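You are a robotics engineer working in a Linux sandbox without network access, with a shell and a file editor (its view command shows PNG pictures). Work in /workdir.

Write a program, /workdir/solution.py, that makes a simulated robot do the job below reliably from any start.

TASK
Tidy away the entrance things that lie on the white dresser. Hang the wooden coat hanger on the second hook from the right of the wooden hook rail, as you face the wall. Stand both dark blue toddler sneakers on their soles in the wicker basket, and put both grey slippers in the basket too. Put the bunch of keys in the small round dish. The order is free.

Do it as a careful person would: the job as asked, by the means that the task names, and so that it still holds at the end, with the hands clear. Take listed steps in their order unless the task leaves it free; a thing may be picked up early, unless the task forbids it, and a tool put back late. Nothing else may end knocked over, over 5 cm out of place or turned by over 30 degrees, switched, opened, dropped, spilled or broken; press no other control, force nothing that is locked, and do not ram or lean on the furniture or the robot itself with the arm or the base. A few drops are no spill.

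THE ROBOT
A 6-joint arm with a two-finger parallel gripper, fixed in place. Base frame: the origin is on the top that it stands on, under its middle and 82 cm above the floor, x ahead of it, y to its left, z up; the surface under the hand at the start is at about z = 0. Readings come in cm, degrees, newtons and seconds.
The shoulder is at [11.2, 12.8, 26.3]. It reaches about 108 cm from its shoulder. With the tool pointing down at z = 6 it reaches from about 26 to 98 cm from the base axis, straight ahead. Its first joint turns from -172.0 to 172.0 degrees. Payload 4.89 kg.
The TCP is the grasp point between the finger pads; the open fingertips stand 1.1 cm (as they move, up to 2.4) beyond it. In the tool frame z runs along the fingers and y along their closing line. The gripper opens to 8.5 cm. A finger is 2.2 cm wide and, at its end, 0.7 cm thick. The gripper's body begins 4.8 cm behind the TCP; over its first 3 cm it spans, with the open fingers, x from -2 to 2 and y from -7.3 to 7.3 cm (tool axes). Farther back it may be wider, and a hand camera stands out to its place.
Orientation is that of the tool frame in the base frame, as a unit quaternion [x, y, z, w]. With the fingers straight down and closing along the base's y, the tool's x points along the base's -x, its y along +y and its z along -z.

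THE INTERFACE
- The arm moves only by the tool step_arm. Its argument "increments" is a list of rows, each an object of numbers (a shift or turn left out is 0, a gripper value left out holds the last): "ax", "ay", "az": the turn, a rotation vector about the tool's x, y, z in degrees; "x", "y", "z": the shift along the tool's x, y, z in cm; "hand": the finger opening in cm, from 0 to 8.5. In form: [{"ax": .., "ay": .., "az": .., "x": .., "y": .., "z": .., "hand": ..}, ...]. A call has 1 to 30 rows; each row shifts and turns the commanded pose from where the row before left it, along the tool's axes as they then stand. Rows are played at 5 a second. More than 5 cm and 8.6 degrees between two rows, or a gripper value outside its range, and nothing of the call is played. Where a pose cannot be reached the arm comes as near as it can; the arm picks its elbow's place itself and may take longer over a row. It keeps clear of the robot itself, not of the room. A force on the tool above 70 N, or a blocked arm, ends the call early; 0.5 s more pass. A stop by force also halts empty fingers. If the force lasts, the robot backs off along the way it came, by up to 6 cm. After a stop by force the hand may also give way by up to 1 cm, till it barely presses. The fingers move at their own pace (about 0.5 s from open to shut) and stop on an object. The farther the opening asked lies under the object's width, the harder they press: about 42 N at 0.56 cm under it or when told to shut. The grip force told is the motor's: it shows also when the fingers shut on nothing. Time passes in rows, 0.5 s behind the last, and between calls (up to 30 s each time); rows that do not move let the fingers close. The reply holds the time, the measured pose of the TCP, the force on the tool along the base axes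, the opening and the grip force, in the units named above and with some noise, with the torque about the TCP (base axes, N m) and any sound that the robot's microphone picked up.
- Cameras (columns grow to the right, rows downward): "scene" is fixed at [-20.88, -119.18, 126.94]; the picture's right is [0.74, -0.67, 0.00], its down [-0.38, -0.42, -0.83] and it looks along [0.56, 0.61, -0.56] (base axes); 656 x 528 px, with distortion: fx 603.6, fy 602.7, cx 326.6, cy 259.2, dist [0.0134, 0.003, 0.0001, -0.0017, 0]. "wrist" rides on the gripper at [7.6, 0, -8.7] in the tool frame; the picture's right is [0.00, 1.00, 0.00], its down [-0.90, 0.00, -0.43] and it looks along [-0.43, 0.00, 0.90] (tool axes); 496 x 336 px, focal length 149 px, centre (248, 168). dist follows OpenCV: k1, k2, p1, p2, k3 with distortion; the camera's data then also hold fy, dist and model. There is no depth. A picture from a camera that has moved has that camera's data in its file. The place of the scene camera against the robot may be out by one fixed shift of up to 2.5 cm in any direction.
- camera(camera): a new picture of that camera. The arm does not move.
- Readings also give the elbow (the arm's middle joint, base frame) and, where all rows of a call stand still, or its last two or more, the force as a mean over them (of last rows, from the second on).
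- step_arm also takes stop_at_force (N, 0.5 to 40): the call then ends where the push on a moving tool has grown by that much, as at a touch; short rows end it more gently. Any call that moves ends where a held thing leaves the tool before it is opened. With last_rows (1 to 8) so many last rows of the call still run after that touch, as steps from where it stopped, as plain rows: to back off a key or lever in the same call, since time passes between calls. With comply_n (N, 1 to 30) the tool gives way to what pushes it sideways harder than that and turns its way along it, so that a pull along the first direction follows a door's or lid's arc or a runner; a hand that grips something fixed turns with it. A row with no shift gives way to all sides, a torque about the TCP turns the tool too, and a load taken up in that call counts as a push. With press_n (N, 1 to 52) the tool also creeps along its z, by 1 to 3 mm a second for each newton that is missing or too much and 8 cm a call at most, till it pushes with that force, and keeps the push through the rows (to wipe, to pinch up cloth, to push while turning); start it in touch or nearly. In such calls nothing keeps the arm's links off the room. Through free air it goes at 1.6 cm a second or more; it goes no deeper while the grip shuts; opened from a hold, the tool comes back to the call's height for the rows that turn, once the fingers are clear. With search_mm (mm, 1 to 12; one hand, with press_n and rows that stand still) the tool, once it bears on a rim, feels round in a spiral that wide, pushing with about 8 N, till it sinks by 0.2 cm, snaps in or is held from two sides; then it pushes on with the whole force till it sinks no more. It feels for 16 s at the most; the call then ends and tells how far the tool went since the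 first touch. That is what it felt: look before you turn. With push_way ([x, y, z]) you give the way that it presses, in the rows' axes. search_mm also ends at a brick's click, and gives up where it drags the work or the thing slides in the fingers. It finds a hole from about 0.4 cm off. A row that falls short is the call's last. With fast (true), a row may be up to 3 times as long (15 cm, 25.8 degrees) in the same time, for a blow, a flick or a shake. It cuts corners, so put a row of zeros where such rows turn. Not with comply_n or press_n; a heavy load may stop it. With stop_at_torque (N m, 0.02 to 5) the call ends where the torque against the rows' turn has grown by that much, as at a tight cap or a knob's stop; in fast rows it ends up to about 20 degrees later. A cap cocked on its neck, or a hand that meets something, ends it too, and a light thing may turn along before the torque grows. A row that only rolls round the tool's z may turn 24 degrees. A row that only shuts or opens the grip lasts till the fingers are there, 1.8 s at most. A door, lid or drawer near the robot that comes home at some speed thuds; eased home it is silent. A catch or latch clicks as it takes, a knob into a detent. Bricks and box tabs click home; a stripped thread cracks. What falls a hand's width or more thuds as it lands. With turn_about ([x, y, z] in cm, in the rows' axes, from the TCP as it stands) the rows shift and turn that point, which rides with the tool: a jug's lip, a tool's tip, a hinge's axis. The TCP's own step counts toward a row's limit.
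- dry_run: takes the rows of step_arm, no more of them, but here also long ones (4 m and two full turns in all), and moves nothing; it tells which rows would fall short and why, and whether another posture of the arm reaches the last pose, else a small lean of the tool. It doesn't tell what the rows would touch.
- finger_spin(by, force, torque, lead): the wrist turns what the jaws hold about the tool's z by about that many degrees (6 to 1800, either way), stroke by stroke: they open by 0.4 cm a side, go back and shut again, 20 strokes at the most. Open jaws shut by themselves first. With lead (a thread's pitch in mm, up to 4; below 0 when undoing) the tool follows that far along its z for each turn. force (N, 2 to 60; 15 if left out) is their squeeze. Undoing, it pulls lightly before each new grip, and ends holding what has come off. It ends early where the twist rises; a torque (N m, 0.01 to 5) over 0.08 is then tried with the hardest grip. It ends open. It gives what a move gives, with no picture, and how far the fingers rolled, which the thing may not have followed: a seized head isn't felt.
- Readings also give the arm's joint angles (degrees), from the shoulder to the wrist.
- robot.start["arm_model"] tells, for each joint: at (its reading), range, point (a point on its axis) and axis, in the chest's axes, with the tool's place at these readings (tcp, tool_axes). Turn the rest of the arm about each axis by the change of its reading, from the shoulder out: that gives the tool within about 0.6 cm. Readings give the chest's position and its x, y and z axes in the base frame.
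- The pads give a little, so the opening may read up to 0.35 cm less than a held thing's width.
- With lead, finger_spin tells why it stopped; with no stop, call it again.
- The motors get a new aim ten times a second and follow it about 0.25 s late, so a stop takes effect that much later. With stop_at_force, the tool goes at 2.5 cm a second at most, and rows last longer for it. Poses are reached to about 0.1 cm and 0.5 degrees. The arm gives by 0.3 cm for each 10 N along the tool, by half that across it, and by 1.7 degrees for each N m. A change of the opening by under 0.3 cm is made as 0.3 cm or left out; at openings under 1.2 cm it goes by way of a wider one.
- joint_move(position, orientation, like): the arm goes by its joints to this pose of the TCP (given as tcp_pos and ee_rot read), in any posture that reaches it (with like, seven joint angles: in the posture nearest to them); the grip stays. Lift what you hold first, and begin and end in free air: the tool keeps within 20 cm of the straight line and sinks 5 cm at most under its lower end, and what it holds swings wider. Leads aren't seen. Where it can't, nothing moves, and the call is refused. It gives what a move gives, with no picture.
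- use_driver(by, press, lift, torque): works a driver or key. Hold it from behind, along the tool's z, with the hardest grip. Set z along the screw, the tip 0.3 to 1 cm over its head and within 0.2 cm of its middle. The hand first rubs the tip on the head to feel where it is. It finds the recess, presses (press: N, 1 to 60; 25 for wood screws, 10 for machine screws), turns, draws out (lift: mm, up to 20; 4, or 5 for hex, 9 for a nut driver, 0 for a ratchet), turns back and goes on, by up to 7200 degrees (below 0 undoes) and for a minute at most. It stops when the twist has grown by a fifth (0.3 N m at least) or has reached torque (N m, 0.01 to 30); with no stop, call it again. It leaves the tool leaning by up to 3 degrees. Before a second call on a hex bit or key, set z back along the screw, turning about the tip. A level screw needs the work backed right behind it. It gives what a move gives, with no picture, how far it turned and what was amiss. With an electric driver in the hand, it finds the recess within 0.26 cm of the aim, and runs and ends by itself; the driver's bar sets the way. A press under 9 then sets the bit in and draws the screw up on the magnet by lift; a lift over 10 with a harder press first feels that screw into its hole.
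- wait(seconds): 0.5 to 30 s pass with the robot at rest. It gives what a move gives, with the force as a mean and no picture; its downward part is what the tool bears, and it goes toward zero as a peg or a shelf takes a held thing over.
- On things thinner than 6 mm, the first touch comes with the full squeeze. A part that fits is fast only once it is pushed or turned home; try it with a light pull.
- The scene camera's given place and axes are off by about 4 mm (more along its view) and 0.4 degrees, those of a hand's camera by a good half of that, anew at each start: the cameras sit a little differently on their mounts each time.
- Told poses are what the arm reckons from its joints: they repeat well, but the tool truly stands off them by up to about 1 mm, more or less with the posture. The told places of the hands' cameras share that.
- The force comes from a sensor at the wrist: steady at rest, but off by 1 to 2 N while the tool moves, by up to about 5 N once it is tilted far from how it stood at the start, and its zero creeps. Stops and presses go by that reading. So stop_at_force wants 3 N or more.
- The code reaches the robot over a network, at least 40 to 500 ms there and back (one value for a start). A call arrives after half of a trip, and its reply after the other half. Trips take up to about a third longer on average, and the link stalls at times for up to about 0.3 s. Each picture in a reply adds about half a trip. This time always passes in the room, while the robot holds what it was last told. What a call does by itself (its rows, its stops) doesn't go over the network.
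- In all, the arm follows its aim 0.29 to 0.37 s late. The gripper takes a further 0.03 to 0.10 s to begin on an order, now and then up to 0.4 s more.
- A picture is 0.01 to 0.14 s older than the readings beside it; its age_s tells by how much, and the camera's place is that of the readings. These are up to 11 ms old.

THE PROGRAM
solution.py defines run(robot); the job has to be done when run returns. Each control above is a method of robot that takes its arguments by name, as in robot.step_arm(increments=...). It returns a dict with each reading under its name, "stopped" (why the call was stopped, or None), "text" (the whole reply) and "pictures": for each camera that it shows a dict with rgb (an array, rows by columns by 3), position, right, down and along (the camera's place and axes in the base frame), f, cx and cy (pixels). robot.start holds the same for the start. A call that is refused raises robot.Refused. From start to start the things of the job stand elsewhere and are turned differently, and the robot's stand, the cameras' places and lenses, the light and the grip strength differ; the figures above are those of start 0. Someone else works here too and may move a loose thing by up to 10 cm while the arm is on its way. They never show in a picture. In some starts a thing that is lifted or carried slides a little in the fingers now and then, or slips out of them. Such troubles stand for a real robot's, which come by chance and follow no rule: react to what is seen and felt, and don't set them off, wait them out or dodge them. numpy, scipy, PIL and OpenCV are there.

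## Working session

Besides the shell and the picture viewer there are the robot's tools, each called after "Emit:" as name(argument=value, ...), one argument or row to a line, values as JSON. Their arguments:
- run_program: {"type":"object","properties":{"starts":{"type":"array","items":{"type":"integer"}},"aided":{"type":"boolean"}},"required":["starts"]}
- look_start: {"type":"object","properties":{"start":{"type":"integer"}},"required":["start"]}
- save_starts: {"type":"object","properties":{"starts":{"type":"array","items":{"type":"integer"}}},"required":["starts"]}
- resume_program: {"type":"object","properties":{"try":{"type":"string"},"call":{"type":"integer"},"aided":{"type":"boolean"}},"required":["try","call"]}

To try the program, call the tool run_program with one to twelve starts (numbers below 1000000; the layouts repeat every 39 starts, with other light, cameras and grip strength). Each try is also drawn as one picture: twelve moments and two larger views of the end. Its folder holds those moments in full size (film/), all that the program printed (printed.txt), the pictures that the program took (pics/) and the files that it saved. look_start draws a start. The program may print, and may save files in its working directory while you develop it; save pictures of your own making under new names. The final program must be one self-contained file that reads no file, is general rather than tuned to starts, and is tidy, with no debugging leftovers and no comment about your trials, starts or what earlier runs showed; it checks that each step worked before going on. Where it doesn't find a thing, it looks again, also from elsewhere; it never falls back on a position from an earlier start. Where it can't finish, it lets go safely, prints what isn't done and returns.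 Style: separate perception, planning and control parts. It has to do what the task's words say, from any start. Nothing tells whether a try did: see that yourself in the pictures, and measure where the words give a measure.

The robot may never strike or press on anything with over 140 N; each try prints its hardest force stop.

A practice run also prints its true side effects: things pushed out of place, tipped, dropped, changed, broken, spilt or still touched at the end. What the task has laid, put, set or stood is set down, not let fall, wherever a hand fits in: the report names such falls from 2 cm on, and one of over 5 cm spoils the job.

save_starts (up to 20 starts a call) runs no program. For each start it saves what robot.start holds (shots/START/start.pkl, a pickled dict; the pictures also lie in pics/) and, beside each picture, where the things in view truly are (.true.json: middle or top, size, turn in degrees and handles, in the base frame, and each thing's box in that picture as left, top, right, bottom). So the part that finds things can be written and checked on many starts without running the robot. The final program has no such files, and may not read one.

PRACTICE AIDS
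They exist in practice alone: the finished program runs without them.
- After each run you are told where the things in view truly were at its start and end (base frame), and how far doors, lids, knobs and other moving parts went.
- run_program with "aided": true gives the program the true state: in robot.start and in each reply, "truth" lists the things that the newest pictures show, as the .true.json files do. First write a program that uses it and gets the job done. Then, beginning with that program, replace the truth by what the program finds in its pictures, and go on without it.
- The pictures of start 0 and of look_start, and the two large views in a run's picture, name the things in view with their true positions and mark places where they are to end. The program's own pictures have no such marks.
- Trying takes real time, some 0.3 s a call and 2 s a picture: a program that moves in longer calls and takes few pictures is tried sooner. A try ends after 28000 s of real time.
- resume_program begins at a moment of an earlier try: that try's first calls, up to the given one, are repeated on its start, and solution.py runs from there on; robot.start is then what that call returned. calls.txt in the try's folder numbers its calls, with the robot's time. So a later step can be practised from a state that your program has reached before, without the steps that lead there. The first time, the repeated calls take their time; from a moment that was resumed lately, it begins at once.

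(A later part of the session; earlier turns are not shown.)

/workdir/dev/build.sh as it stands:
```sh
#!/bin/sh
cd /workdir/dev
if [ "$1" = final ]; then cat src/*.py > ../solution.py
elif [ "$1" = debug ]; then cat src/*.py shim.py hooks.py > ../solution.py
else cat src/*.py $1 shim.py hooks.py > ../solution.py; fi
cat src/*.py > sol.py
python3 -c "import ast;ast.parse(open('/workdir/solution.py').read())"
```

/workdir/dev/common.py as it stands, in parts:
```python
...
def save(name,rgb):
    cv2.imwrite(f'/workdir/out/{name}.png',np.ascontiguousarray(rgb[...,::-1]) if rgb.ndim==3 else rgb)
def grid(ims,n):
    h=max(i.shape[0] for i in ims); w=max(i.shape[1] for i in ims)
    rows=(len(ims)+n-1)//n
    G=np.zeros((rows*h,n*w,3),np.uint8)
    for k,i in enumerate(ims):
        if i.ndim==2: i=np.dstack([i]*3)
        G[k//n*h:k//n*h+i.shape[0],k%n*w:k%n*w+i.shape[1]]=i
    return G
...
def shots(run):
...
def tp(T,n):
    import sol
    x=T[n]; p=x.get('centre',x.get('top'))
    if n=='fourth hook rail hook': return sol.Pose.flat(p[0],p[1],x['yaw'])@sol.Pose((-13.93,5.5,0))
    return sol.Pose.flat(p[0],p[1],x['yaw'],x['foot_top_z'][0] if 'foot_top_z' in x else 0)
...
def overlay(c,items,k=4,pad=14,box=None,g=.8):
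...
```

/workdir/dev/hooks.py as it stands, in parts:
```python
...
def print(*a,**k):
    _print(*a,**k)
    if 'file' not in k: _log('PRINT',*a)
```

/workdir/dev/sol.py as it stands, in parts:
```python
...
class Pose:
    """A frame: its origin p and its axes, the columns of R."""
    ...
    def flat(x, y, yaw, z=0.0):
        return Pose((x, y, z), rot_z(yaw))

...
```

Emit:
run_program(
  starts=[129,130,131,132,133,134,135,136,137,138,139,140],
  aided=false,
)

```text
start 129: the program ran to its end; ended at 368 s after 175 calls; force stops 0; side effects: none; picture: runs/028_start129/film.png
truly, at the start (base frame, cm): wooden hanger middle [101.6, -30.0, 0.7], turned -45.0 degrees; fourth hook rail hook top [87.3, -3.2, 66.8], turned -45.0 degrees; right toddler sneaker middle [33.6, -30.1, 3.6], turned -156.0 degrees; basket top [72.1, -8.5, 0.8], turned -45.0 degrees; left toddler sneaker middle [51.0, -20.2, 3.6], turned -153.0 degrees; left kids slipper middle [76.8, -39.3, 2.3], turned -138.0 degrees; right kids slipper middle [51.5, -46.7, 2.2], turned 14.0 degrees; bunch of keys middle [85.4, -50.5, 0.3], turned -18.0 degrees; key dish top [73.8, -60.1, 0.8], turned 111.0 degrees
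truly, at the end (base frame, cm): wooden hanger middle [89.1, -1.4, 55.4], turned -41.0 degrees; fourth hook rail hook top [87.3, -3.2, 66.8], turned -45.0 degrees; right toddler sneaker middle [74.3, -11.3, 4.4], turned -138.0 degrees; basket top [72.1, -8.5, 0.8], turned -45.0 degrees; left toddler sneaker middle [68.4, -5.8, 4.4], turned -135.0 degrees; left kids slipper middle [79.5, -16.5, 3.1], turned -134.0 degrees; right kids slipper middle [63.7, -0.1, 3.0], turned 49.0 degrees; bunch of keys middle [73.7, -60.2, 1.5], turned -53.0 degrees; key dish top [73.9, -60.1, 0.8], turned 111.0 degrees; hat basket middle [72.1, -8.5, 6.5], turned -45.0 degrees; folding umbrella middle [39.8, 1.9, 2.6], turned 45.0 degrees; wallet middle [64.0, 17.3, 0.9], turned -35.0 degrees
truly, parts that move: key cabinet door turns from 0 (shut) to 105 (open) degrees: 0 at the start, 0 to 0 on the way, 0 at the end; top right hall dresser drawer slides from 0 (shut) to 633 (open) mm: 0 at the start, 0 to 0 on the way, 0 at the end
Everything is tidied away.

start 130: the program ran to its end; ended at 349 s after 171 calls; force stops 0; side effects: none; picture: runs/028_start130/film.png
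truly, at the start (base frame, cm): wooden hanger middle [98.1, -26.4, 0.7], turned -45.0 degrees; fourth hook rail hook top [83.7, 0.3, 66.8], turned -45.0 degrees; right toddler sneaker middle [44.2, -14.7, 3.6], turned -63.0 degrees; basket top [68.6, -4.9, 0.8], turned -45.0 degrees; left toddler sneaker middle [38.9, -32.6, 3.6], turned -148.0 degrees; left kids slipper middle [58.0, -28.4, 2.3], turned 45.0 degrees; right kids slipper middle [68.9, -35.7, 2.2], turned -22.0 degrees; bunch of keys middle [79.8, -47.9, 0.3], turned -95.0 degrees; key dish top [81.9, -70.5, 0.8], turned 29.0 degrees
truly, at the end (base frame, cm): wooden hanger middle [84.7, 1.2, 55.3], turned -44.0 degrees; fourth hook rail hook top [83.7, 0.3, 66.8], turned -45.0 degrees; right toddler sneaker middle [65.9, -2.7, 4.4], turned -133.0 degrees; basket top [68.6, -4.9, 0.8], turned -45.0 degrees; left toddler sneaker middle [71.4, -7.7, 4.4], turned -135.0 degrees; left kids slipper middle [76.5, -13.3, 3.1], turned 42.0 degrees; right kids slipper middle [60.1, 2.9, 3.0], turned 48.0 degrees; bunch of keys middle [82.3, -70.7, 1.3], turned -116.0 degrees; key dish top [81.9, -70.5, 0.8], turned 29.0 degrees; hat basket middle [68.6, -4.9, 6.5], turned -45.0 degrees; folding umbrella middle [36.3, 5.5, 2.6], turned 45.0 degrees; wallet middle [60.4, 20.9, 0.9], turned -35.0 degrees
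truly, parts that move: key cabinet door turns from 0 (shut) to 105 (open) degrees: 0 at the start, 0 to 0 on the way, 0 at the end; top right hall dresser drawer slides from 0 (shut) to 633 (open) mm: 0 at the start, 0 to 0 on the way, 0 at the end
Everything is tidied away.

start 131: the program ran to its end; ended at 388 s after 164 calls; force stops 0; side effects: none; picture: runs/028_start131/film.png
truly, at the start (base frame, cm): wooden hanger middle [98.1, -26.4, 0.7], turned -45.0 degrees; fourth hook rail hook top [83.7, 0.3, 66.8], turned -45.0 degrees; right toddler sneaker middle [36.9, -13.1, 3.6], turned -4.0 degrees; basket top [68.6, -4.9, 0.8], turned -45.0 degrees; left toddler sneaker middle [57.6, -29.1, 3.6], turned -4.0 degrees; left kids slipper middle [33.8, -33.7, 2.3], turned 75.0 degrees; right kids slipper middle [79.7, -42.5, 2.2], turned -78.0 degrees; bunch of keys middle [58.9, -51.2, 0.3], turned -158.0 degrees; key dish top [73.5, -72.7, 0.8], turned -149.0 degrees
truly, at the end (base frame, cm): wooden hanger middle [84.4, 0.9, 55.3], turned -43.0 degrees; fourth hook rail hook top [83.7, 0.3, 66.8], turned -45.0 degrees; right toddler sneaker middle [70.9, -7.2, 4.4], turned 46.0 degrees; basket top [68.6, -4.9, 0.8], turned -45.0 degrees; left toddler sneaker middle [66.3, -1.8, 4.4], turned 47.0 degrees; left kids slipper middle [61.0, 2.4, 3.1], turned 41.0 degrees; right kids slipper middle [76.7, -13.5, 3.0], turned -127.0 degrees; bunch of keys middle [73.3, -73.0, 1.4], turned -160.0 degrees; key dish top [73.3, -72.8, 0.8], turned -149.0 degrees; hat basket middle [68.6, -4.9, 6.5], turned -45.0 degrees; folding umbrella middle [36.3, 5.5, 2.6], turned 45.0 degrees; wallet middle [60.4, 20.9, 0.9], turned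 -35.0 degrees
truly, parts that move: key cabinet door turns from 0 (shut) to 105 (open) degrees: 0 at the start, 0 to 0 on the way, 0 at the end; top right hall dresser drawer slides from 0 (shut) to 633 (open) mm: 0 at the start, 0 to 0 on the way, 0 at the end
Everything is tidied away.

start 132: the program ran to its end; ended at 392 s after 201 calls; force stops 0; side effects: none; picture: runs/028_start132/film.png
truly, at the start (base frame, cm): wooden hanger middle [105.2, -33.5, 0.7], turned -45.0 degrees; fourth hook rail hook top [90.8, -6.8, 66.8], turned -45.0 degrees; right toddler sneaker middle [55.1, -20.7, 3.6], turned 142.0 degrees; basket top [75.7, -12.0, 0.8], turned -45.0 degrees; left toddler sneaker middle [44.4, -35.2, 3.6], turned 48.0 degrees; left kids slipper middle [61.1, -38.0, 2.3], turned 30.0 degrees; right kids slipper middle [66.5, -57.5, 2.2], turned 74.0 degrees; bunch of keys middle [76.2, -39.4, 0.3], turned 32.0 degrees; key dish top [82.9, -70.8, 0.8], turned 107.0 degrees
truly, at the end (base frame, cm): wooden hanger middle [91.5, -6.1, 55.3], turned -47.0 degrees; fourth hook rail hook top [90.8, -6.8, 66.8], turned -45.0 degrees; right toddler sneaker middle [78.6, -14.9, 4.4], turned -133.0 degrees; basket top [75.7, -12.0, 0.8], turned -45.0 degrees; left toddler sneaker middle [72.9, -9.1, 4.4], turned 45.0 degrees; left kids slipper middle [67.3, -4.4, 3.1], turned 48.0 degrees; right kids slipper middle [83.1, -20.3, 3.0], turned 47.0 degrees; bunch of keys middle [82.9, -71.1, 1.3], turned -123.0 degrees; key dish top [82.5, -70.8, 0.8], turned 105.0 degrees; hat basket middle [75.7, -12.0, 6.5], turned -45.0 degrees; folding umbrella middle [43.3, -1.6, 2.6], turned 45.0 degrees; wallet middle [67.5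, 13.8, 0.9], turned -35.0 degrees
truly, parts that move: top right hall dresser drawer slides from 0 (shut) to 633 (open) mm: 0 at the start, 0 to 0 on the way, 0 at the end; key cabinet door turns from 0 (shut) to 105 (open) degrees: 0 at the start, 0 to 0 on the way, 0 at the end; middle right hall dresser drawer slides from 0 (shut) to 633 (open) mm: 0 at the start, 0 to 0 on the way, 0 at the end
Trouble: the fingers did not get round the slipper.
Trouble: the keys slipped out of the fingers.
Everything is tidied away.

start 133: the program ran to its end; ended at 382 s after 190 calls; force stops 0; side effects: none; picture: runs/028_start133/film.png
truly, at the start (base frame, cm): wooden hanger middle [105.2, -33.5, 0.7], turned -45.0 degrees; fourth hook rail hook top [90.8, -6.8, 66.8], turned -45.0 degrees; right toddler sneaker middle [45.3, -15.0, 3.6], turned 40.0 degrees; basket top [75.7, -12.0, 0.8], turned -45.0 degrees; left toddler sneaker middle [38.5, -33.9, 3.6], turned 90.0 degrees; left kids slipper middle [66.2, -30.6, 2.3], turned 121.0 degrees; right kids slipper middle [84.2, -50.3, 2.2], turned -114.0 degrees; bunch of keys middle [76.7, -66.9, 0.3], turned 91.0 degrees; key dish top [63.4, -55.9, 0.8], turned 129.0 degrees
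truly, at the end (base frame, cm): wooden hanger middle [92.2, -5.6, 55.3], turned -51.0 degrees; fourth hook rail hook top [90.8, -6.8, 66.8], turned -45.0 degrees; right toddler sneaker middle [73.0, -9.6, 4.4], turned 46.0 degrees; basket top [75.7, -12.0, 0.8], turned -45.0 degrees; left toddler sneaker middle [78.7, -15.0, 4.4], turned 45.0 degrees; left kids slipper middle [83.3, -20.1, 3.1], turned 41.0 degrees; right kids slipper middle [67.6, -4.3, 3.0], turned -129.0 degrees; bunch of keys middle [63.3, -55.6, 1.4], turned 83.0 degrees; key dish top [63.4, -55.9, 0.8], turned 129.0 degrees; hat basket middle [75.7, -12.0, 6.5], turned -45.0 degrees; folding umbrella middle [43.3, -1.6, 2.6], turned 45.0 degrees; wallet middle [67.5, 13.8, 0.9], turned -35.0 degrees
truly, parts that move: key cabinet door turns from 0 (shut) to 105 (open) degrees: 0 at the start, 0 to 0 on the way, 0 at the end
Trouble: the sneaker slipped out of the fingers.
Everything is tidied away.

start 134: the program ran to its end; ended at 795 s after 437 calls; force stops 0; side effects: none; picture: runs/028_start134/film.png
truly, at the start (base frame, cm): wooden hanger middle [97.5, 52.6, 0.7], turned 6.0 degrees; fourth hook rail hook top [64.0, 59.4, 66.8], turned 0.0 degrees; right toddler sneaker middle [37.0, 2.3, 3.6], turned 69.0 degrees; basket top [57.0, 45.0, 0.8], turned 0.0 degrees; left toddler sneaker middle [54.9, 4.5, 3.6], turned 87.0 degrees; left kids slipper middle [77.5, 24.7, 2.3], turned 16.0 degrees; right kids slipper middle [74.3, 3.3, 2.2], turned 101.0 degrees; bunch of keys middle [111.0, 9.8, 0.3], turned -50.0 degrees; key dish top [100.3, -5.4, 0.8], turned 87.0 degrees
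truly, at the end (base frame, cm): wooden hanger middle [64.1, 60.4, 55.3], turned -9.0 degrees; fourth hook rail hook top [64.0, 59.4, 66.8], turned 0.0 degrees; right toddler sneaker middle [60.5, 44.9, 4.4], turned 92.0 degrees; basket top [57.0, 45.0, 0.8], turned 0.0 degrees; left toddler sneaker middle [53.1, 45.2, 4.4], turned 90.0 degrees; left kids slipper middle [45.7, 44.8, 3.1], turned 94.0 degrees; right kids slipper middle [67.7, 45.6, 3.0], turned 93.0 degrees; bunch of keys middle [111.0, 9.8, 0.3], turned -50.0 degrees; key dish top [100.3, -5.4, 0.8], turned 87.0 degrees; trinket dish middle [100.3, -5.4, 1.2], turned 87.0 degrees; right kids sneaker middle [106.9, 28.0, 3.5], turned 84.0 degrees; cabinet key middle [119.9, 16.2, 0.1], turned 0.0 degrees; left kids sneaker middle [115.6, 28.0, 3.5], turned 92.0 degrees; top right hall dresser drawer middle [83.9, 17.7, -17.1], slid to 0.0 (shut 0.0, open 63.3)
truly, parts that move: key cabinet door turns from 0 (shut) to 105 (open) degrees: 0 at the start, 0 to 0 on the way, 0 at the end; top right hall dresser drawer slides from 0 (shut) to 633 (open) mm: 0 at the start, 0 to 0 on the way, 0 at the end
Trouble: the keys did not stay in place.
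Trouble: the keys did not stay in place.
Trouble: the keys did not stay in place.
Trouble: the keys did not stay in place.
Trouble: the keys did not stay in place.
Trouble: the keys did not stay in place.
Trouble: the keys did not stay in place.
Trouble: the keys did not stay in place.
Trouble: the keys did not stay in place.
Trouble: the keys did not stay in place.
Trouble: the keys did not stay in place.
Trouble: the keys did not stay in place.
Not done: keys.

start 135: the program ran to its end; ended at 939 s after 461 calls; force stops 0; side effects: none; picture: runs/028_start135/film.png
truly, at the start (base frame, cm): wooden hanger middle [98.1, 50.6, 0.7], turned 0.0 degrees; fourth hook rail hook top [69.0, 59.4, 66.8], turned 0.0 degrees; right toddler sneaker middle [38.9, 0.8, 3.6], turned 121.0 degrees; basket top [62.0, 45.0, 0.8], turned 0.0 degrees; left toddler sneaker middle [56.6, 9.2, 3.6], turned -89.0 degrees; left kids slipper middle [74.1, 27.6, 2.3], turned 179.0 degrees; right kids slipper middle [85.0, 8.7, 2.2], turned -118.0 degrees; bunch of keys middle [92.3, 34.0, 0.3], turned -4.0 degrees; key dish top [110.7, 2.4, 0.8], turned 73.0 degrees
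truly, at the end (base frame, cm): wooden hanger middle [59.0, 45.7, 8.4], turned -17.0 degrees; fourth hook rail hook top [69.0, 59.4, 66.8], turned 0.0 degrees; right toddler sneaker middle [58.6, 44.8, 4.4], turned 93.0 degrees; basket top [62.0, 45.0, 0.8], turned 0.0 degrees; left toddler sneaker middle [65.4, 44.4, 4.4], turned -90.0 degrees; left kids slipper middle [51.0, 45.1, 3.1], turned -86.0 degrees; right kids slipper middle [73.4, 45.4, 3.0], turned -87.0 degrees; bunch of keys middle [110.4, 2.5, 1.3], turned 45.0 degrees; key dish top [110.7, 2.4, 0.8], turned 72.0 degrees; hat basket middle [62.0, 45.0, 6.5], turned 0.0 degrees
truly, parts that move: key cabinet door turns from 0 (shut) to 105 (open) degrees: 0 at the start, 0 to 0 on the way, 0 at the end; top right hall dresser drawer slides from 0 (shut) to 633 (open) mm: 0 at the start, 0 to 0 on the way, 0 at the end; middle right hall dresser drawer slides from 0 (shut) to 633 (open) mm: 0 at the start, 0 to 0 on the way, 0 at the end
Trouble: the slipper slipped out of the fingers.
Trouble: the hanger slipped out of the fingers.
Trouble: no way to take the hanger.
Trouble: no way to take the hanger.
Trouble: no way to take the hanger.
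Trouble: no way to take the hanger.
Trouble: no way to take the hanger.
Trouble: no way to take the hanger.
Trouble: no way to take the hanger.
Trouble: no way to take the hanger.
Trouble: no way to take the hanger.
Trouble: no way to take the hanger.
Trouble: no way to take the hanger.
Not done: hanger.

start 136: the program ran to its end; ended at 381 s after 190 calls; force stops 0; side effects: none; picture: runs/028_start136/film.png
truly, at the start (base frame, cm): wooden hanger middle [26.5, 98.1, 0.7], turned 45.0 degrees; fourth hook rail hook top [-0.3, 83.7, 66.8], turned 45.0 degrees; right toddler sneaker middle [23.0, 29.1, 3.6], turned 140.0 degrees; basket top [5.0, 68.6, 0.8], turned 45.0 degrees; left toddler sneaker middle [21.1, 50.5, 3.6], turned -19.0 degrees; left kids slipper middle [42.3, 47.9, 2.3], turned -29.0 degrees; right kids slipper middle [34.6, 67.0, 2.2], turned -41.0 degrees; bunch of keys middle [67.7, 82.1, 0.3], turned 119.0 degrees; key dish top [62.0, 57.1, 0.8], turned 74.0 degrees
truly, at the end (base frame, cm): wooden hanger middle [-0.9, 84.5, 55.3], turned 48.0 degrees; fourth hook rail hook top [-0.3, 83.7, 66.8], turned 45.0 degrees; right toddler sneaker middle [2.0, 65.4, 4.4], turned 133.0 degrees; basket top [4.8, 68.3, 0.8], turned 45.0 degrees; left toddler sneaker middle [6.9, 70.6, 4.4], turned -46.0 degrees; left kids slipper middle [-4.6, 60.9, 3.1], turned -46.0 degrees; right kids slipper middle [12.9, 75.8, 3.0], turned -36.0 degrees; bunch of keys middle [62.0, 57.2, 1.4], turned 114.0 degrees; key dish top [62.0, 57.1, 0.8], turned 74.0 degrees; hat basket middle [4.8, 68.3, 6.5], turned 45.0 degrees; folding umbrella middle [-5.4, 36.3, 2.6], turned 135.0 degrees; wallet middle [-20.8, 60.5,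 0.9], turned 55.0 degrees
truly, parts that move: key cabinet door turns from 0 (shut) to 105 (open) degrees: 0 at the start, 0 to 0 on the way, 0 at the end; top right hall dresser drawer slides from 0 (shut) to 633 (open) mm: 0 at the start, 0 to 0 on the way, 0 at the end
Everything is tidied away.

start 137: the program ran to its end; ended at 516 s after 244 calls; force stops 0; side effects: none; picture: runs/028_start137/film.png
truly, at the start (base frame, cm): wooden hanger middle [105.2, -33.5, 0.7], turned -45.0 degrees; fourth hook rail hook top [90.8, -6.8, 66.8], turned -45.0 degrees; right toddler sneaker middle [26.2, -19.8, 3.6], turned 77.0 degrees; basket top [75.7, -12.0, 0.8], turned -45.0 degrees; left toddler sneaker middle [37.1, -31.4, 3.6], turned -171.0 degrees; left kids slipper middle [54.2, -33.8, 2.3], turned 37.0 degrees; right kids slipper middle [73.1, -41.5, 2.2], turned 73.0 degrees; bunch of keys middle [92.4, -45.8, 0.3], turned -18.0 degrees; key dish top [68.8, -63.0, 0.8], turned -157.0 degrees
truly, at the end (base frame, cm): wooden hanger middle [91.6, -6.1, 55.3], turned -50.0 degrees; fourth hook rail hook top [90.8, -6.8, 66.8], turned -45.0 degrees; right toddler sneaker middle [71.1, -7.4, 4.4], turned 46.0 degrees; basket top [74.2, -10.7, 0.8], turned -45.0 degrees; left toddler sneaker middle [75.3, -12.9, 4.4], turned -137.0 degrees; left kids slipper middle [65.4, -2.6, 3.1], turned 47.0 degrees; right kids slipper middle [81.7, -19.4, 3.0], turned 48.0 degrees; bunch of keys middle [69.5, -62.9, 1.5], turned -15.0 degrees; key dish top [69.1, -63.1, 0.8], turned -158.0 degrees; hat basket middle [74.2, -10.7, 6.5], turned -45.0 degrees; folding umbrella middle [43.3, -1.6, 2.6], turned 45.0 degrees; wallet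 middle [67.3, 14.3, 0.9], turned -36.0 degrees
truly, parts that move: top right hall dresser drawer slides from 0 (shut) to 633 (open) mm: 0 at the start, 0 to 0 on the way, 0 at the end; key cabinet door turns from 0 (shut) to 105 (open) degrees: 0 at the start, 0 to 0 on the way, 0 at the end
Trouble: the fingers did not get round the sneaker.
Trouble: the fingers did not get round the sneaker.
Trouble: the hanger slipped out of the fingers.
Everything is tidied away.

start 138: the program ran to its end; ended at 337 s after 162 calls; force stops 0; side effects: none; picture: runs/028_start138/film.png
truly, at the start (base frame, cm): wooden hanger middle [98.1, -26.4, 0.7], turned -45.0 degrees; fourth hook rail hook top [83.7, 0.3, 66.8], turned -45.0 degrees; right toddler sneaker middle [39.5, -7.6, 3.6], turned -88.0 degrees; basket top [68.6, -4.9, 0.8], turned -45.0 degrees; left toddler sneaker middle [30.0, -25.0, 3.6], turned -138.0 degrees; left kids slipper middle [38.4, -37.3, 2.3], turned -102.0 degrees; right kids slipper middle [56.6, -25.3, 2.2], turned -21.0 degrees; bunch of keys middle [82.9, -40.8, 0.3], turned 110.0 degrees; key dish top [72.6, -73.1, 0.8], turned -101.0 degrees
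truly, at the end (base frame, cm): wooden hanger middle [84.5, 1.0, 55.3], turned -43.0 degrees; fourth hook rail hook top [83.7, 0.3, 66.8], turned -45.0 degrees; right toddler sneaker middle [65.5, -2.0, 4.4], turned -134.0 degrees; basket top [68.6, -4.9, 0.8], turned -45.0 degrees; left toddler sneaker middle [70.8, -7.4, 4.4], turned -136.0 degrees; left kids slipper middle [76.6, -12.4, 3.1], turned -134.0 degrees; right kids slipper middle [59.8, 3.2, 3.0], turned 51.0 degrees; bunch of keys middle [72.7, -73.7, 1.4], turned -163.0 degrees; key dish top [72.5, -73.1, 0.8], turned -101.0 degrees; hat basket middle [68.6, -4.9, 6.5], turned -45.0 degrees; folding umbrella middle [36.3, 5.5, 2.6], turned 45.0 degrees; wallet middle [60.4, 20.9, 0.9], turned -35.0 degrees
truly, parts that move: key cabinet door turns from 0 (shut) to 105 (open) degrees: 0 at the start, 0 to 0 on the way, 0 at the end; top right hall dresser drawer slides from 0 (shut) to 633 (open) mm: 0 at the start, 0 to 0 on the way, 0 at the end; middle right hall dresser drawer slides from 0 (shut) to 633 (open) mm: 0 at the start, 0 to 0 on the way, 0 at the end
Everything is tidied away.

start 139: the program ran to its end; ended at 375 s after 182 calls; force stops 0; side effects: none; picture: runs/028_start139/film.png
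truly, at the start (base frame, cm): wooden hanger middle [101.6, -30.0, 0.7], turned -45.0 degrees; fourth hook rail hook top [87.3, -3.2, 66.8], turned -45.0 degrees; right toddler sneaker middle [39.3, -14.0, 3.6], turned -159.0 degrees; basket top [72.1, -8.5, 0.8], turned -45.0 degrees; left toddler sneaker middle [46.7, -26.7, 3.6], turned 39.0 degrees; left kids slipper middle [55.2, -40.0, 2.3], turned -119.0 degrees; right kids slipper middle [60.1, -53.5, 2.2], turned 21.0 degrees; bunch of keys middle [88.1, -46.3, 0.3], turned -29.0 degrees; key dish top [76.2, -75.1, 0.8], turned -102.0 degrees
truly, at the end (base frame, cm): wooden hanger middle [88.2, -2.4, 55.3], turned -43.0 degrees; fourth hook rail hook top [87.3, -3.2, 66.8], turned -45.0 degrees; right toddler sneaker middle [69.3, -6.2, 4.4], turned -136.0 degrees; basket top [72.1, -8.5, 0.8], turned -45.0 degrees; left toddler sneaker middle [75.2, -10.9, 4.4], turned 46.0 degrees; left kids slipper middle [64.4, 0.3, 3.1], turned -138.0 degrees; right kids slipper middle [79.7, -16.5, 3.0], turned 47.0 degrees; bunch of keys middle [76.7, -74.8, 1.3], turned -131.0 degrees; key dish top [76.3, -74.9, 0.8], turned -102.0 degrees; hat basket middle [72.1, -8.5, 6.5], turned -45.0 degrees; folding umbrella middle [39.8, 1.9, 2.6], turned 45.0 degrees; wallet middle [64.0, 17.3, 0.9], turned -35.0 degrees
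truly, parts that move: key cabinet door turns from 0 (shut) to 105 (open) degrees: 0 at the start, 0 to 0 on the way, 0 at the end; top right hall dresser drawer slides from 0 (shut) to 633 (open) mm: 0 at the start, 0 to 0 on the way, 0 at the end
Everything is tidied away.

start 140: the program ran to its end; ended at 426 s after 222 calls; force stops 0; side effects: none; picture: runs/028_start140/film.png
truly, at the start (base frame, cm): wooden hanger middle [101.6, -30.0, 0.7], turned -45.0 degrees; fourth hook rail hook top [87.3, -3.2, 66.8], turned -45.0 degrees; right toddler sneaker middle [31.3, -18.0, 3.6], turned 116.0 degrees; basket top [72.1, -8.5, 0.8], turned -45.0 degrees; left toddler sneaker middle [41.8, -28.7, 3.6], turned -145.0 degrees; left kids slipper middle [65.8, -33.5, 2.3], turned 93.0 degrees; right kids slipper middle [53.8, -54.4, 2.2], turned 53.0 degrees; bunch of keys middle [82.3, -71.4, 0.3], turned 47.0 degrees; key dish top [60.5, -66.5, 0.8], turned -107.0 degrees
truly, at the end (base frame, cm): wooden hanger middle [88.9, -1.9, 55.3], turned -43.0 degrees; fourth hook rail hook top [87.3, -3.2, 66.8], turned -45.0 degrees; right toddler sneaker middle [69.2, -5.7, 4.4], turned 44.0 degrees; basket top [72.1, -8.5, 0.8], turned -45.0 degrees; left toddler sneaker middle [74.6, -10.9, 4.4], turned -134.0 degrees; left kids slipper middle [63.9, -0.4, 3.1], turned 47.0 degrees; right kids slipper middle [79.8, -17.1, 3.0], turned 43.0 degrees; bunch of keys middle [60.4, -66.5, 1.4], turned 35.0 degrees; key dish top [60.5, -66.5, 0.8], turned -107.0 degrees; hat basket middle [72.1, -8.5, 6.5], turned -45.0 degrees; folding umbrella middle [39.8, 1.9, 2.6], turned 45.0 degrees; wallet middle [64.0, 17.3, 0.9], turned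 -35.0 degrees
truly, parts that move: key cabinet door turns from 0 (shut) to 105 (open) degrees: 0 at the start, 0 to 0 on the way, 0 at the end; top right hall dresser drawer slides from 0 (shut) to 633 (open) mm: 0 at the start, 0 to 0 on the way, 0 at the end; middle right hall dresser drawer slides from 0 (shut) to 633 (open) mm: 0 at the start, 0 to 0 on the way, 0 at the end
Everything is tidied away.
```

```bash
cd /workdir/runs; ls 028_start134; sed -n 130,190p 028_start134/calls.txt | tr '\n' ';'; ls 028_start134/pics/*.png | xargs -n1 basename | tr '\n' ' ' | cut -c1-1500; cat /workdir/dev/shim.py
```

```text
calls.txt
film
film.png
pics
printed.txt
solution.py
130 290.1 s camera;131 296.6 s step_arm;132 302.0 s step_arm;133 302.2 s camera;134 305.1 s step_arm;135 305.2 s camera;136 309.1 s step_arm;137 309.2 s camera;138 312.2 s step_arm;139 312.4 s camera;140 316.0 s step_arm;141 316.2 s camera;142 319.1 s step_arm;143 319.3 s camera;144 322.8 s step_arm;145 323.0 s camera;146 325.9 s step_arm;147 326.1 s camera;148 329.8 s step_arm;149 330.0 s camera;150 332.9 s step_arm;151 333.1 s camera;152 335.4 s wait;153 336.5 s step_arm;154 336.7 s camera;155 339.3 s step_arm;156 339.5 s camera;157 343.5 s step_arm;158 343.8 s camera;159 346.6 s step_arm;160 346.8 s camera;161 350.5 s step_arm;162 350.7 s camera;163 353.6 s step_arm;164 353.8 s camera;165 357.3 s step_arm;166 357.5 s camera;167 360.4 s step_arm;168 360.6 s camera;169 364.4 s step_arm;170 364.6 s camera;171 367.5 s step_arm;172 367.7 s camera;173 371.4 s step_arm;174 371.6 s camera;175 374.7 s step_arm;176 374.9 s camera;177 377.3 s wait;178 378.4 s step_arm;179 378.7 s camera;180 381.3 s step_arm;181 381.5 s camera;182 385.4 s step_arm;183 385.5 s camera;184 388.5 s step_arm;185 388.6 s camera;186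 392.4 s step_arm;187 392.6 s camera;188 395.7 s step_arm;189 395.9 s camera;190 399.5 s step_arm;000_scene.png 000_wrist.png 002_wrist.png 005_wrist.png 007_wrist.png 010_wrist.png 013_wrist.png 015_wrist.png 018_wrist.png 020_wrist.png 023_wrist.png 025_wrist.png 028_wrist.png 030_wrist.png 033_wrist.png 036_wrist.png 040_wrist.png 048_wrist.png 052_wrist.png 055_wrist.png 057_wrist.png 060_wrist.png 063_wrist.png 066_wrist.png 074_wrist.png 077_wrist.png 080_wrist.png 082_wrist.png 084_wrist.png 088_wrist.png 090_wrist.png 099_wrist.png 102_wrist.png 104_wrist.png 106_wrist.png 110_wrist.png 112_wrist.png 120_wrist.png 123_wrist.png 125_wrist.png 127_wrist.png 131_wrist.png 133_wrist.png 138_wrist.png 141_wrist.png 158_wrist.png 160_wrist.png 164_wrist.png 166_wrist.png 168_wrist.png 170_wrist.png 172_wrist.png 175_wrist.png 177_wrist.png 179_wrist.png 181_wrist.png 183_wrist.png 187_wrist.png 189_wrist.png 191_wrist.png 193_wrist.png 195_wrist.png 197_wrist.png 200_wrist.png 202_wrist.png 204_wrist.png 206_wrist.png 208_wrist.png 210_wrist.png 214_wrist.png 216_wrist.png 218_wrist.png 220_wrist.png 222_wrist.png 224_wrist.png 227_wrist.png 229_wrist.png 231_wrist.png 233_wrist.png 235_wrist.png 237_wrist.png 240_wrist.png 243_wrist.png 245_wrist.png 247_wrist.png 249_wrist.png 251_wrist.png 253_wrist.png 255_wrist.png 258_wrist.png 260_wrist.png 262_wrist.png 264_wrist.png 266_wrist.png 269_wrist.png 271_wrist.png 274_wrist.png 276_wrist.png 278_wrist.png 280_wrist.png 282_wrist.png 284_wrist.png 286_wrist.png 288_wrist.png 291_wrist.png 293_wrist.png 296_wrist.png 29


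# ---------------- practice only ----------------
import pickle as _pickle, sys as _sys
_SHOTS=[]; _TRUTH={}; _TAG=['']; _LOG=open('log.txt','w'); _N=[0]
def _log(*a): print('[%d]'%_N[0],*a,file=_LOG); _LOG.flush()
def _where(k=2):
    fr=_sys._getframe(k); names=[]
    while fr is not None and len(names)<9:
        if fr.f_code.co_name[0] not in '_<' and fr.f_code.co_name not in('picture','view','run'): names.append(fr.f_code.co_name)
        fr=fr.f_back
    return '<'.join(names[:4])
class _Spy:
    def __init__(s,r): s.r=r; s.start=r.start; s.Refused=r.Refused; s.last=r.start; s._keep(r.start,'start')
    def _keep(s,r,tag):
        if 'tcp_pos' in r: s.last=r
        for x in r.get('truth') or []: _TRUTH[x['name']]=x
        for cam,c in (r.get('pictures') or {}).items():
            l=s.last; c=dict(c); c['rgb']=cv2.imencode('.png',c['rgb'])[1]
            c.update(cam=cam,tag=tag,truth=r.get('truth'),tcp=l['tcp_pos'],quat=l['ee_rot'],width=l['gripper_width'],call=_N[0]); _SHOTS.append(c)
    def __getattr__(s,name):
        f=getattr(s.r,name)
        def g(**k):
            _N[0]+=1; r=f(**k); w=_where()
            s._keep(r,'%d %s'%(_N[0],_TAG[0] or w))
            if r.get('stopped'): _log('STOP',r['stopped'][:90],w,np.round(r['tcp_pos'],1),np.round(r['contact_force'],1),np.round(r['joint angles']).astype(int))
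            for l in r['text'].split('\n'):
                if name!='dry_run' and ('sound' in l or 'heard' in l or 'short' in l): _log(l[:150],w)
            return r
        return g
_run=run
def run(robot):
    try: _run(_Spy(robot))
    finally: _pickle.dump(_SHOTS,open('shots.pkl','wb'))
```

View /workdir/runs/028_start134/film.png

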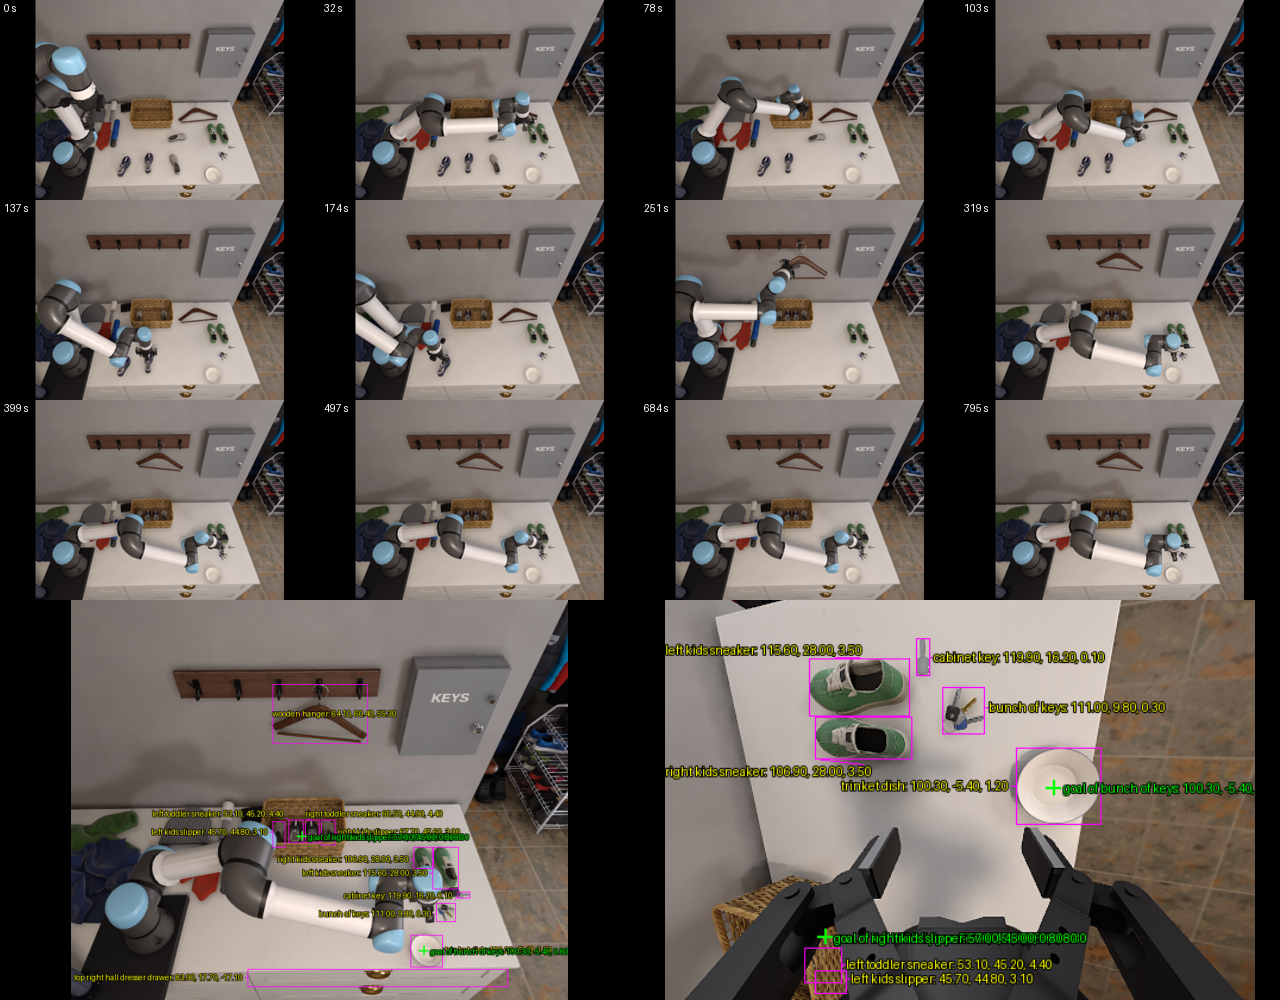

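View /workdir/runs/028_start135/film.png

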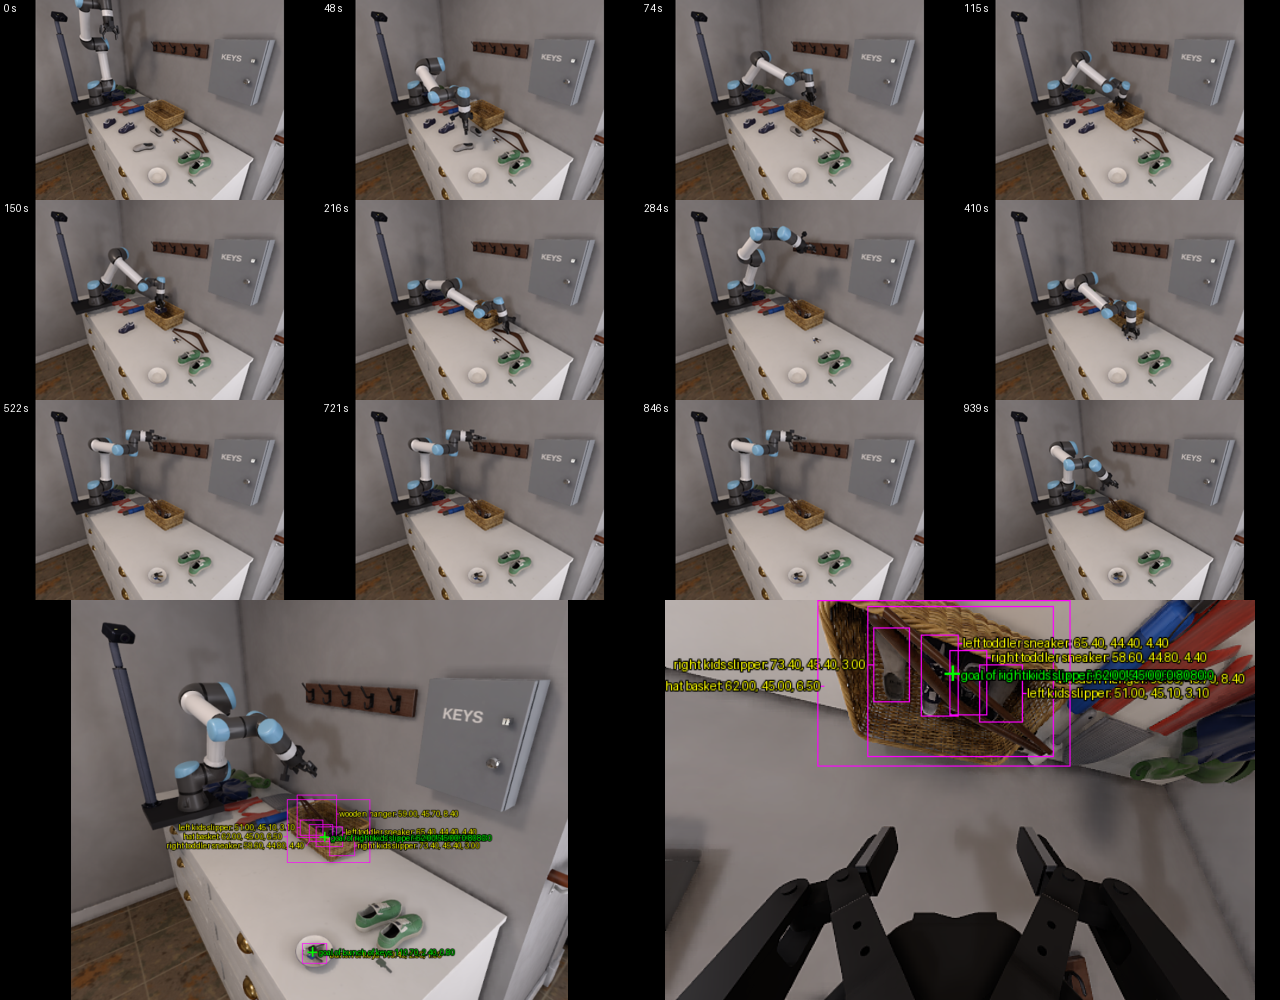

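```bash
cd /workdir/dev; cp -r src src_v5; sh build.sh debug
```

```text
(no output)
```

Emit:
run_program(
  starts=[134,135,137],
  aided=true,
)

```text
start 134: the program ran to its end; ended at 825 s after 437 calls; force stops 0; side effects: none; picture: runs/029_start134/film.png
truly, at the start (base frame, cm): wooden hanger middle [97.5, 52.6, 0.7], turned 6.0 degrees; fourth hook rail hook top [64.0, 59.4, 66.8], turned 0.0 degrees; right toddler sneaker middle [37.0, 2.3, 3.6], turned 69.0 degrees; basket top [57.0, 45.0, 0.8], turned 0.0 degrees; left toddler sneaker middle [54.9, 4.5, 3.6], turned 87.0 degrees; left kids slipper middle [77.5, 24.7, 2.3], turned 16.0 degrees; right kids slipper middle [74.3, 3.3, 2.2], turned 101.0 degrees; bunch of keys middle [111.0, 9.8, 0.3], turned -50.0 degrees; key dish top [100.3, -5.4, 0.8], turned 87.0 degrees
truly, at the end (base frame, cm): wooden hanger middle [64.1, 60.4, 55.3], turned 2.0 degrees; fourth hook rail hook top [64.0, 59.4, 66.8], turned 0.0 degrees; right toddler sneaker middle [60.6, 45.0, 4.4], turned 90.0 degrees; basket top [57.0, 45.0, 0.8], turned 0.0 degrees; left toddler sneaker middle [53.5, 45.2, 4.4], turned 90.0 degrees; left kids slipper middle [45.8, 44.5, 3.1], turned 95.0 degrees; right kids slipper middle [67.7, 45.5, 3.0], turned 93.0 degrees; bunch of keys middle [111.0, 9.8, 0.3], turned -50.0 degrees; key dish top [100.3, -5.4, 0.8], turned 87.0 degrees; trinket dish middle [100.3, -5.4, 1.2], turned 87.0 degrees; right kids sneaker middle [106.9, 28.0, 3.5], turned 84.0 degrees; cabinet key middle [119.9, 16.2, 0.1], turned 0.0 degrees; left kids sneaker middle [115.6, 28.0, 3.5], turned 92.0 degrees; top right hall dresser drawer middle [83.9, 17.7, -17.1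], slid to 0.0 (shut 0.0, open 63.3)
truly, parts that move: key cabinet door turns from 0 (shut) to 105 (open) degrees: 0 at the start, 0 to 0 on the way, 0 at the end; top right hall dresser drawer slides from 0 (shut) to 633 (open) mm: 0 at the start, 0 to 0 on the way, 0 at the end
Trouble: the keys did not stay in place.
Trouble: the keys did not stay in place.
Trouble: the keys did not stay in place.
Trouble: the keys did not stay in place.
Trouble: the keys did not stay in place.
Trouble: the keys did not stay in place.
Trouble: the keys did not stay in place.
Trouble: the keys did not stay in place.
Trouble: the keys did not stay in place.
Trouble: the keys did not stay in place.
Trouble: the keys did not stay in place.
Trouble: the keys did not stay in place.
Not done: keys.

start 135: the program ran to its end; ended at 488 s after 231 calls; force stops 0; side effects: none; picture: runs/029_start135/film.png
truly, at the start (base frame, cm): wooden hanger middle [98.1, 50.6, 0.7], turned 0.0 degrees; fourth hook rail hook top [69.0, 59.4, 66.8], turned 0.0 degrees; right toddler sneaker middle [38.9, 0.8, 3.6], turned 121.0 degrees; basket top [62.0, 45.0, 0.8], turned 0.0 degrees; left toddler sneaker middle [56.6, 9.2, 3.6], turned -89.0 degrees; left kids slipper middle [74.1, 27.6, 2.3], turned 179.0 degrees; right kids slipper middle [85.0, 8.7, 2.2], turned -118.0 degrees; bunch of keys middle [92.3, 34.0, 0.3], turned -4.0 degrees; key dish top [110.7, 2.4, 0.8], turned 73.0 degrees
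truly, at the end (base frame, cm): wooden hanger middle [69.0, 60.7, 55.3], turned -1.0 degrees; fourth hook rail hook top [69.0, 59.4, 66.8], turned 0.0 degrees; right toddler sneaker middle [58.3, 44.8, 4.4], turned 92.0 degrees; basket top [62.0, 45.0, 0.8], turned 0.0 degrees; left toddler sneaker middle [65.5, 44.4, 4.4], turned -90.0 degrees; left kids slipper middle [73.0, 45.3, 3.1], turned -88.0 degrees; right kids slipper middle [50.6, 44.9, 3.0], turned -89.0 degrees; bunch of keys middle [110.9, 2.9, 1.5], turned 42.0 degrees; key dish top [110.6, 3.0, 0.8], turned 72.0 degrees; hat basket middle [62.0, 45.0, 6.5], turned 0.0 degrees; folding umbrella middle [31.8, 29.5, 2.6], turned 90.0 degrees; wallet middle [38.0, 57.5, 0.9], turned 10.0 degrees
truly, parts that move: key cabinet door turns from 0 (shut) to 105 (open) degrees: 0 at the start, 0 to 0 on the way, 0 at the end; top right hall dresser drawer slides from 0 (shut) to 633 (open) mm: 0 at the start, 0 to 0 on the way, 0 at the end; middle right hall dresser drawer slides from 0 (shut) to 633 (open) mm: 0 at the start, 0 to 0 on the way, 0 at the end
Trouble: the fingers did not get round the slipper.
Trouble: the sneaker slipped out of the fingers.
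Trouble: the sneaker slipped out of the fingers.
Trouble: the sneaker slipped out of the fingers.
Everything is tidied away.

start 137: the program ran to its end; ended at 532 s after 246 calls; force stops 0; side effects: none; picture: runs/029_start137/film.png
truly, at the start (base frame, cm): wooden hanger middle [105.2, -33.5, 0.7], turned -45.0 degrees; fourth hook rail hook top [90.8, -6.8, 66.8], turned -45.0 degrees; right toddler sneaker middle [26.2, -19.8, 3.6], turned 77.0 degrees; basket top [75.7, -12.0, 0.8], turned -45.0 degrees; left toddler sneaker middle [37.1, -31.4, 3.6], turned -171.0 degrees; left kids slipper middle [54.2, -33.8, 2.3], turned 37.0 degrees; right kids slipper middle [73.1, -41.5, 2.2], turned 73.0 degrees; bunch of keys middle [92.4, -45.8, 0.3], turned -18.0 degrees; key dish top [68.8, -63.0, 0.8], turned -157.0 degrees
truly, at the end (base frame, cm): wooden hanger middle [91.5, -6.2, 55.3], turned -48.0 degrees; fourth hook rail hook top [90.8, -6.8, 66.8], turned -45.0 degrees; right toddler sneaker middle [72.8, -8.5, 4.4], turned 45.0 degrees; basket top [75.6, -11.9, 0.8], turned -45.0 degrees; left toddler sneaker middle [78.0, -14.6, 4.4], turned -135.0 degrees; left kids slipper middle [66.9, -4.0, 3.1], turned 47.0 degrees; right kids slipper middle [83.0, -20.4, 3.0], turned 47.0 degrees; bunch of keys middle [69.1, -63.0, 1.4], turned -20.0 degrees; key dish top [69.0, -63.1, 0.8], turned -159.0 degrees; hat basket middle [75.6, -11.9, 6.5], turned -45.0 degrees; folding umbrella middle [43.3, -1.6, 2.6], turned 45.0 degrees; wallet middle [67.5, 13.8, 0.9], turned -35.0 degrees
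truly, parts that move: top right hall dresser drawer slides from 0 (shut) to 633 (open) mm: 0 at the start, 0 to 0 on the way, 0 at the end; key cabinet door turns from 0 (shut) to 105 (open) degrees: 0 at the start, 0 to 0 on the way, 0 at the end
Trouble: the hanger slipped out of the fingers.
Trouble: the hanger slipped out of the fingers.
Everything is tidied away.
```

```bash
cd /workdir/dev; grep -n "keys" /workdir/runs/029_start134/log.txt | cut -c1-210 | head -24; python3 - <<'E'
from common import *
import sol
S=shots('029_start134')
for c in S[-200:]:
    pass
print([ (c['call'],c['tag'][:40]) for c in S if 125<c['call']<142])
E
```

```text
11:[20] search keys 0.58 seen 1.0 at [110.9  10.    0. ] yaw -49 tilt 0 | err [-0.1  0.2  0. ] 1 ttilt 0; 0.30@102,43; 0.29@93,42; 0.28@99,41 (1.7s) best_sighting<take_stock<survey<tidy
97:[130] refine dish 0.55 seen 1.0 at [100.3  -5.1   0. ] yaw -8 tilt 0 | err [-0.   0.3 -0. ] 0 ttilt None (0.0s) best_sighting<follow<find<put_keys_in_dish
98:[130] search dish 0.55 seen 1.0 at [100.3  -5.1   0. ] yaw -8 tilt 0 | err [-0.   0.3 -0. ] 0 ttilt None; 0.35@90,-5; 0.32@94,4; 0.30@83,14 (0.1s) best_sighting<follow<find<put_keys_in_dish
99:[130] plan_keys_pinch None (0.0s) plan_keys_grasp<reach_for<pick_keys<put_keys_in_dish
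100:[130] plan_keys_slide [109.9  10.6   3.1] q [ -4  89  22 155  80 170] tilt 45 open 0.0 slide [-17.91824521  -1.71361856   0.        ] (0.9s) plan_keys_grasp<reach_for<pick_keys<put_keys_in_dish
101:[133] refine keys 0.63 seen 0.3 at [111.  10.   0.] yaw -47 tilt 0 | err [0.  0.2 0. ] 3 ttilt 0 (0.1s) best_sighting<follow<reach_for<pick_keys
102:[133] search keys 0.63 seen 0.3 at [111.  10.   0.] yaw -47 tilt 0 | err [0.  0.2 0. ] 3 ttilt 0; 0.27@117,23 (0.4s) best_sighting<follow<reach_for<pick_keys
103:[135] refine keys 0.59 seen 1.0 at [111.    9.9   0. ] yaw -50 tilt 0 | err [0.  0.1 0. ] 0 ttilt 0 (0.1s) best_sighting<follow<find<reach_for
104:[135] search keys 0.59 seen 1.0 at [111.    9.9   0. ] yaw -50 tilt 0 | err [0.  0.1 0. ] 0 ttilt 0 (0.5s) best_sighting<follow<find<reach_for
105:[135] plan_keys_pinch None (0.0s) plan_keys_grasp<reach_for<pick_keys<put_keys_in_dish
106:[135] plan_keys_slide [110.1  10.4   3.1] q [ -4  90  20 154  80 170] tilt 45 open 0.0 slide [-17.92080665  -1.68662057   0.        ] (0.9s) plan_keys_grasp<reach_for<pick_keys<put_keys_in_dish
107:[137] refine keys 0.59 seen 0.3 at [111.3  10.2   0. ] yaw -54 tilt 0 | err [0.3 0.4 0. ] -4 ttilt 0 (0.1s) best_sighting<follow<reach_for<pick_keys
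108:[137] search keys 0.32 seen 1.0 at [117.5  25.    0. ] yaw 80 tilt 0 | err [ 6.5 15.2  0. ] 130 ttilt 0; 0.24@116,8 (0.4s) best_sighting<follow<reach_for<pick_keys
109:[139] refine keys 0.60 seen 1.0 at [111.    9.9   0. ] yaw -49 tilt 0 | err [0.  0.1 0. ] 1 ttilt 0 (0.1s) best_sighting<follow<find<reach_for
110:[139] search keys 0.60 seen 1.0 at [111.    9.9   0. ] yaw -49 tilt 0 | err [0.  0.1 0. ] 1 ttilt 0 (0.6s) best_sighting<follow<find<reach_for
111:[139] plan_keys_pinch None (0.0s) plan_keys_grasp<reach_for<pick_keys<put_keys_in_dish
112:[139] plan_keys_slide [110.1  10.4   3.1] q [ -4  89  21 154  80 170] tilt 45 open 0.0 slide [-17.92099444  -1.68462403   0.        ] (0.9s) plan_keys_grasp<reach_for<pick_keys<put_keys_in_dish
113:[141] refine keys 0.61 seen 0.3 at [111.   10.1   0. ] yaw -48 tilt 0 | err [-0.   0.3  0. ] 2 ttilt 0 (0.1s) best_sighting<follow<reach_for<pick_keys
114:[141] search keys 0.31 seen 1.0 at [117.5  25.1   0. ] yaw 83 tilt 0 | err [ 6.5 15.3  0. ] 133 ttilt 0; 0.25@116,8 (0.4s) best_sighting<follow<reach_for<pick_keys
115:[143] refine keys 0.61 seen 1.0 at [111.    9.9   0. ] yaw -48 tilt 0 | err [0.  0.1 0. ] 2 ttilt 0 (0.1s) best_sighting<follow<find<reach_for
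116:[143] search keys 0.61 seen 1.0 at [111.    9.9   0. ] yaw -48 tilt 0 | err [0.  0.1 0. ] 2 ttilt 0 (0.5s) best_sighting<follow<find<reach_for
117:[143] plan_keys_pinch None (0.0s) plan_keys_grasp<reach_for<pick_keys<put_keys_in_dish
118:[143] plan_keys_slide [110.   10.4   3.1] q [ -4  89  21 154  80 170] tilt 45 open 0.0 slide [-17.92077593  -1.68694694   0.        ] (0.9s) plan_keys_grasp<reach_for<pick_keys<put_keys_in_dish
119:[145] refine keys 0.60 seen 0.3 at [111.   10.1   0. ] yaw -48 tilt 0 | err [0.  0.3 0. ] 2 ttilt 0 (0.1s) best_sighting<follow<reach_for<pick_keys
[(128, '128 look<check_hanger<inspect<work_on'), (130, '130 look<find<put_keys_in_dish<work_on'), (133, '133 reach_for<pick_keys<put_keys_in_dish'), (135, '135 look<find<reach_for<pick_keys'), (137, '137 reach_for<pick_keys<put_keys_in_dish'), (139, '139 look<find<reach_for<pick_keys'), (141, '141 reach_for<pick_keys<put_keys_in_dish')]
```

```bash
cd /workdir/dev; python3 - <<'E'
from common import *
import sol
S=[c for c in shots('029_start134') if c['call'] in (133,135)]
ims=[]
for c in S:
    k=tp(c['T'],'bunch of keys') if 'bunch of keys' in c['T'] else sol.Pose.flat(111,9.8,-50)
    ims.append(overlay(c,[(sol.KEYS,k,(0,255,0))],k=1.7,box=(0,0,496,336)))
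save('a',grid(ims,2))
E
```

```text
(no output)
```

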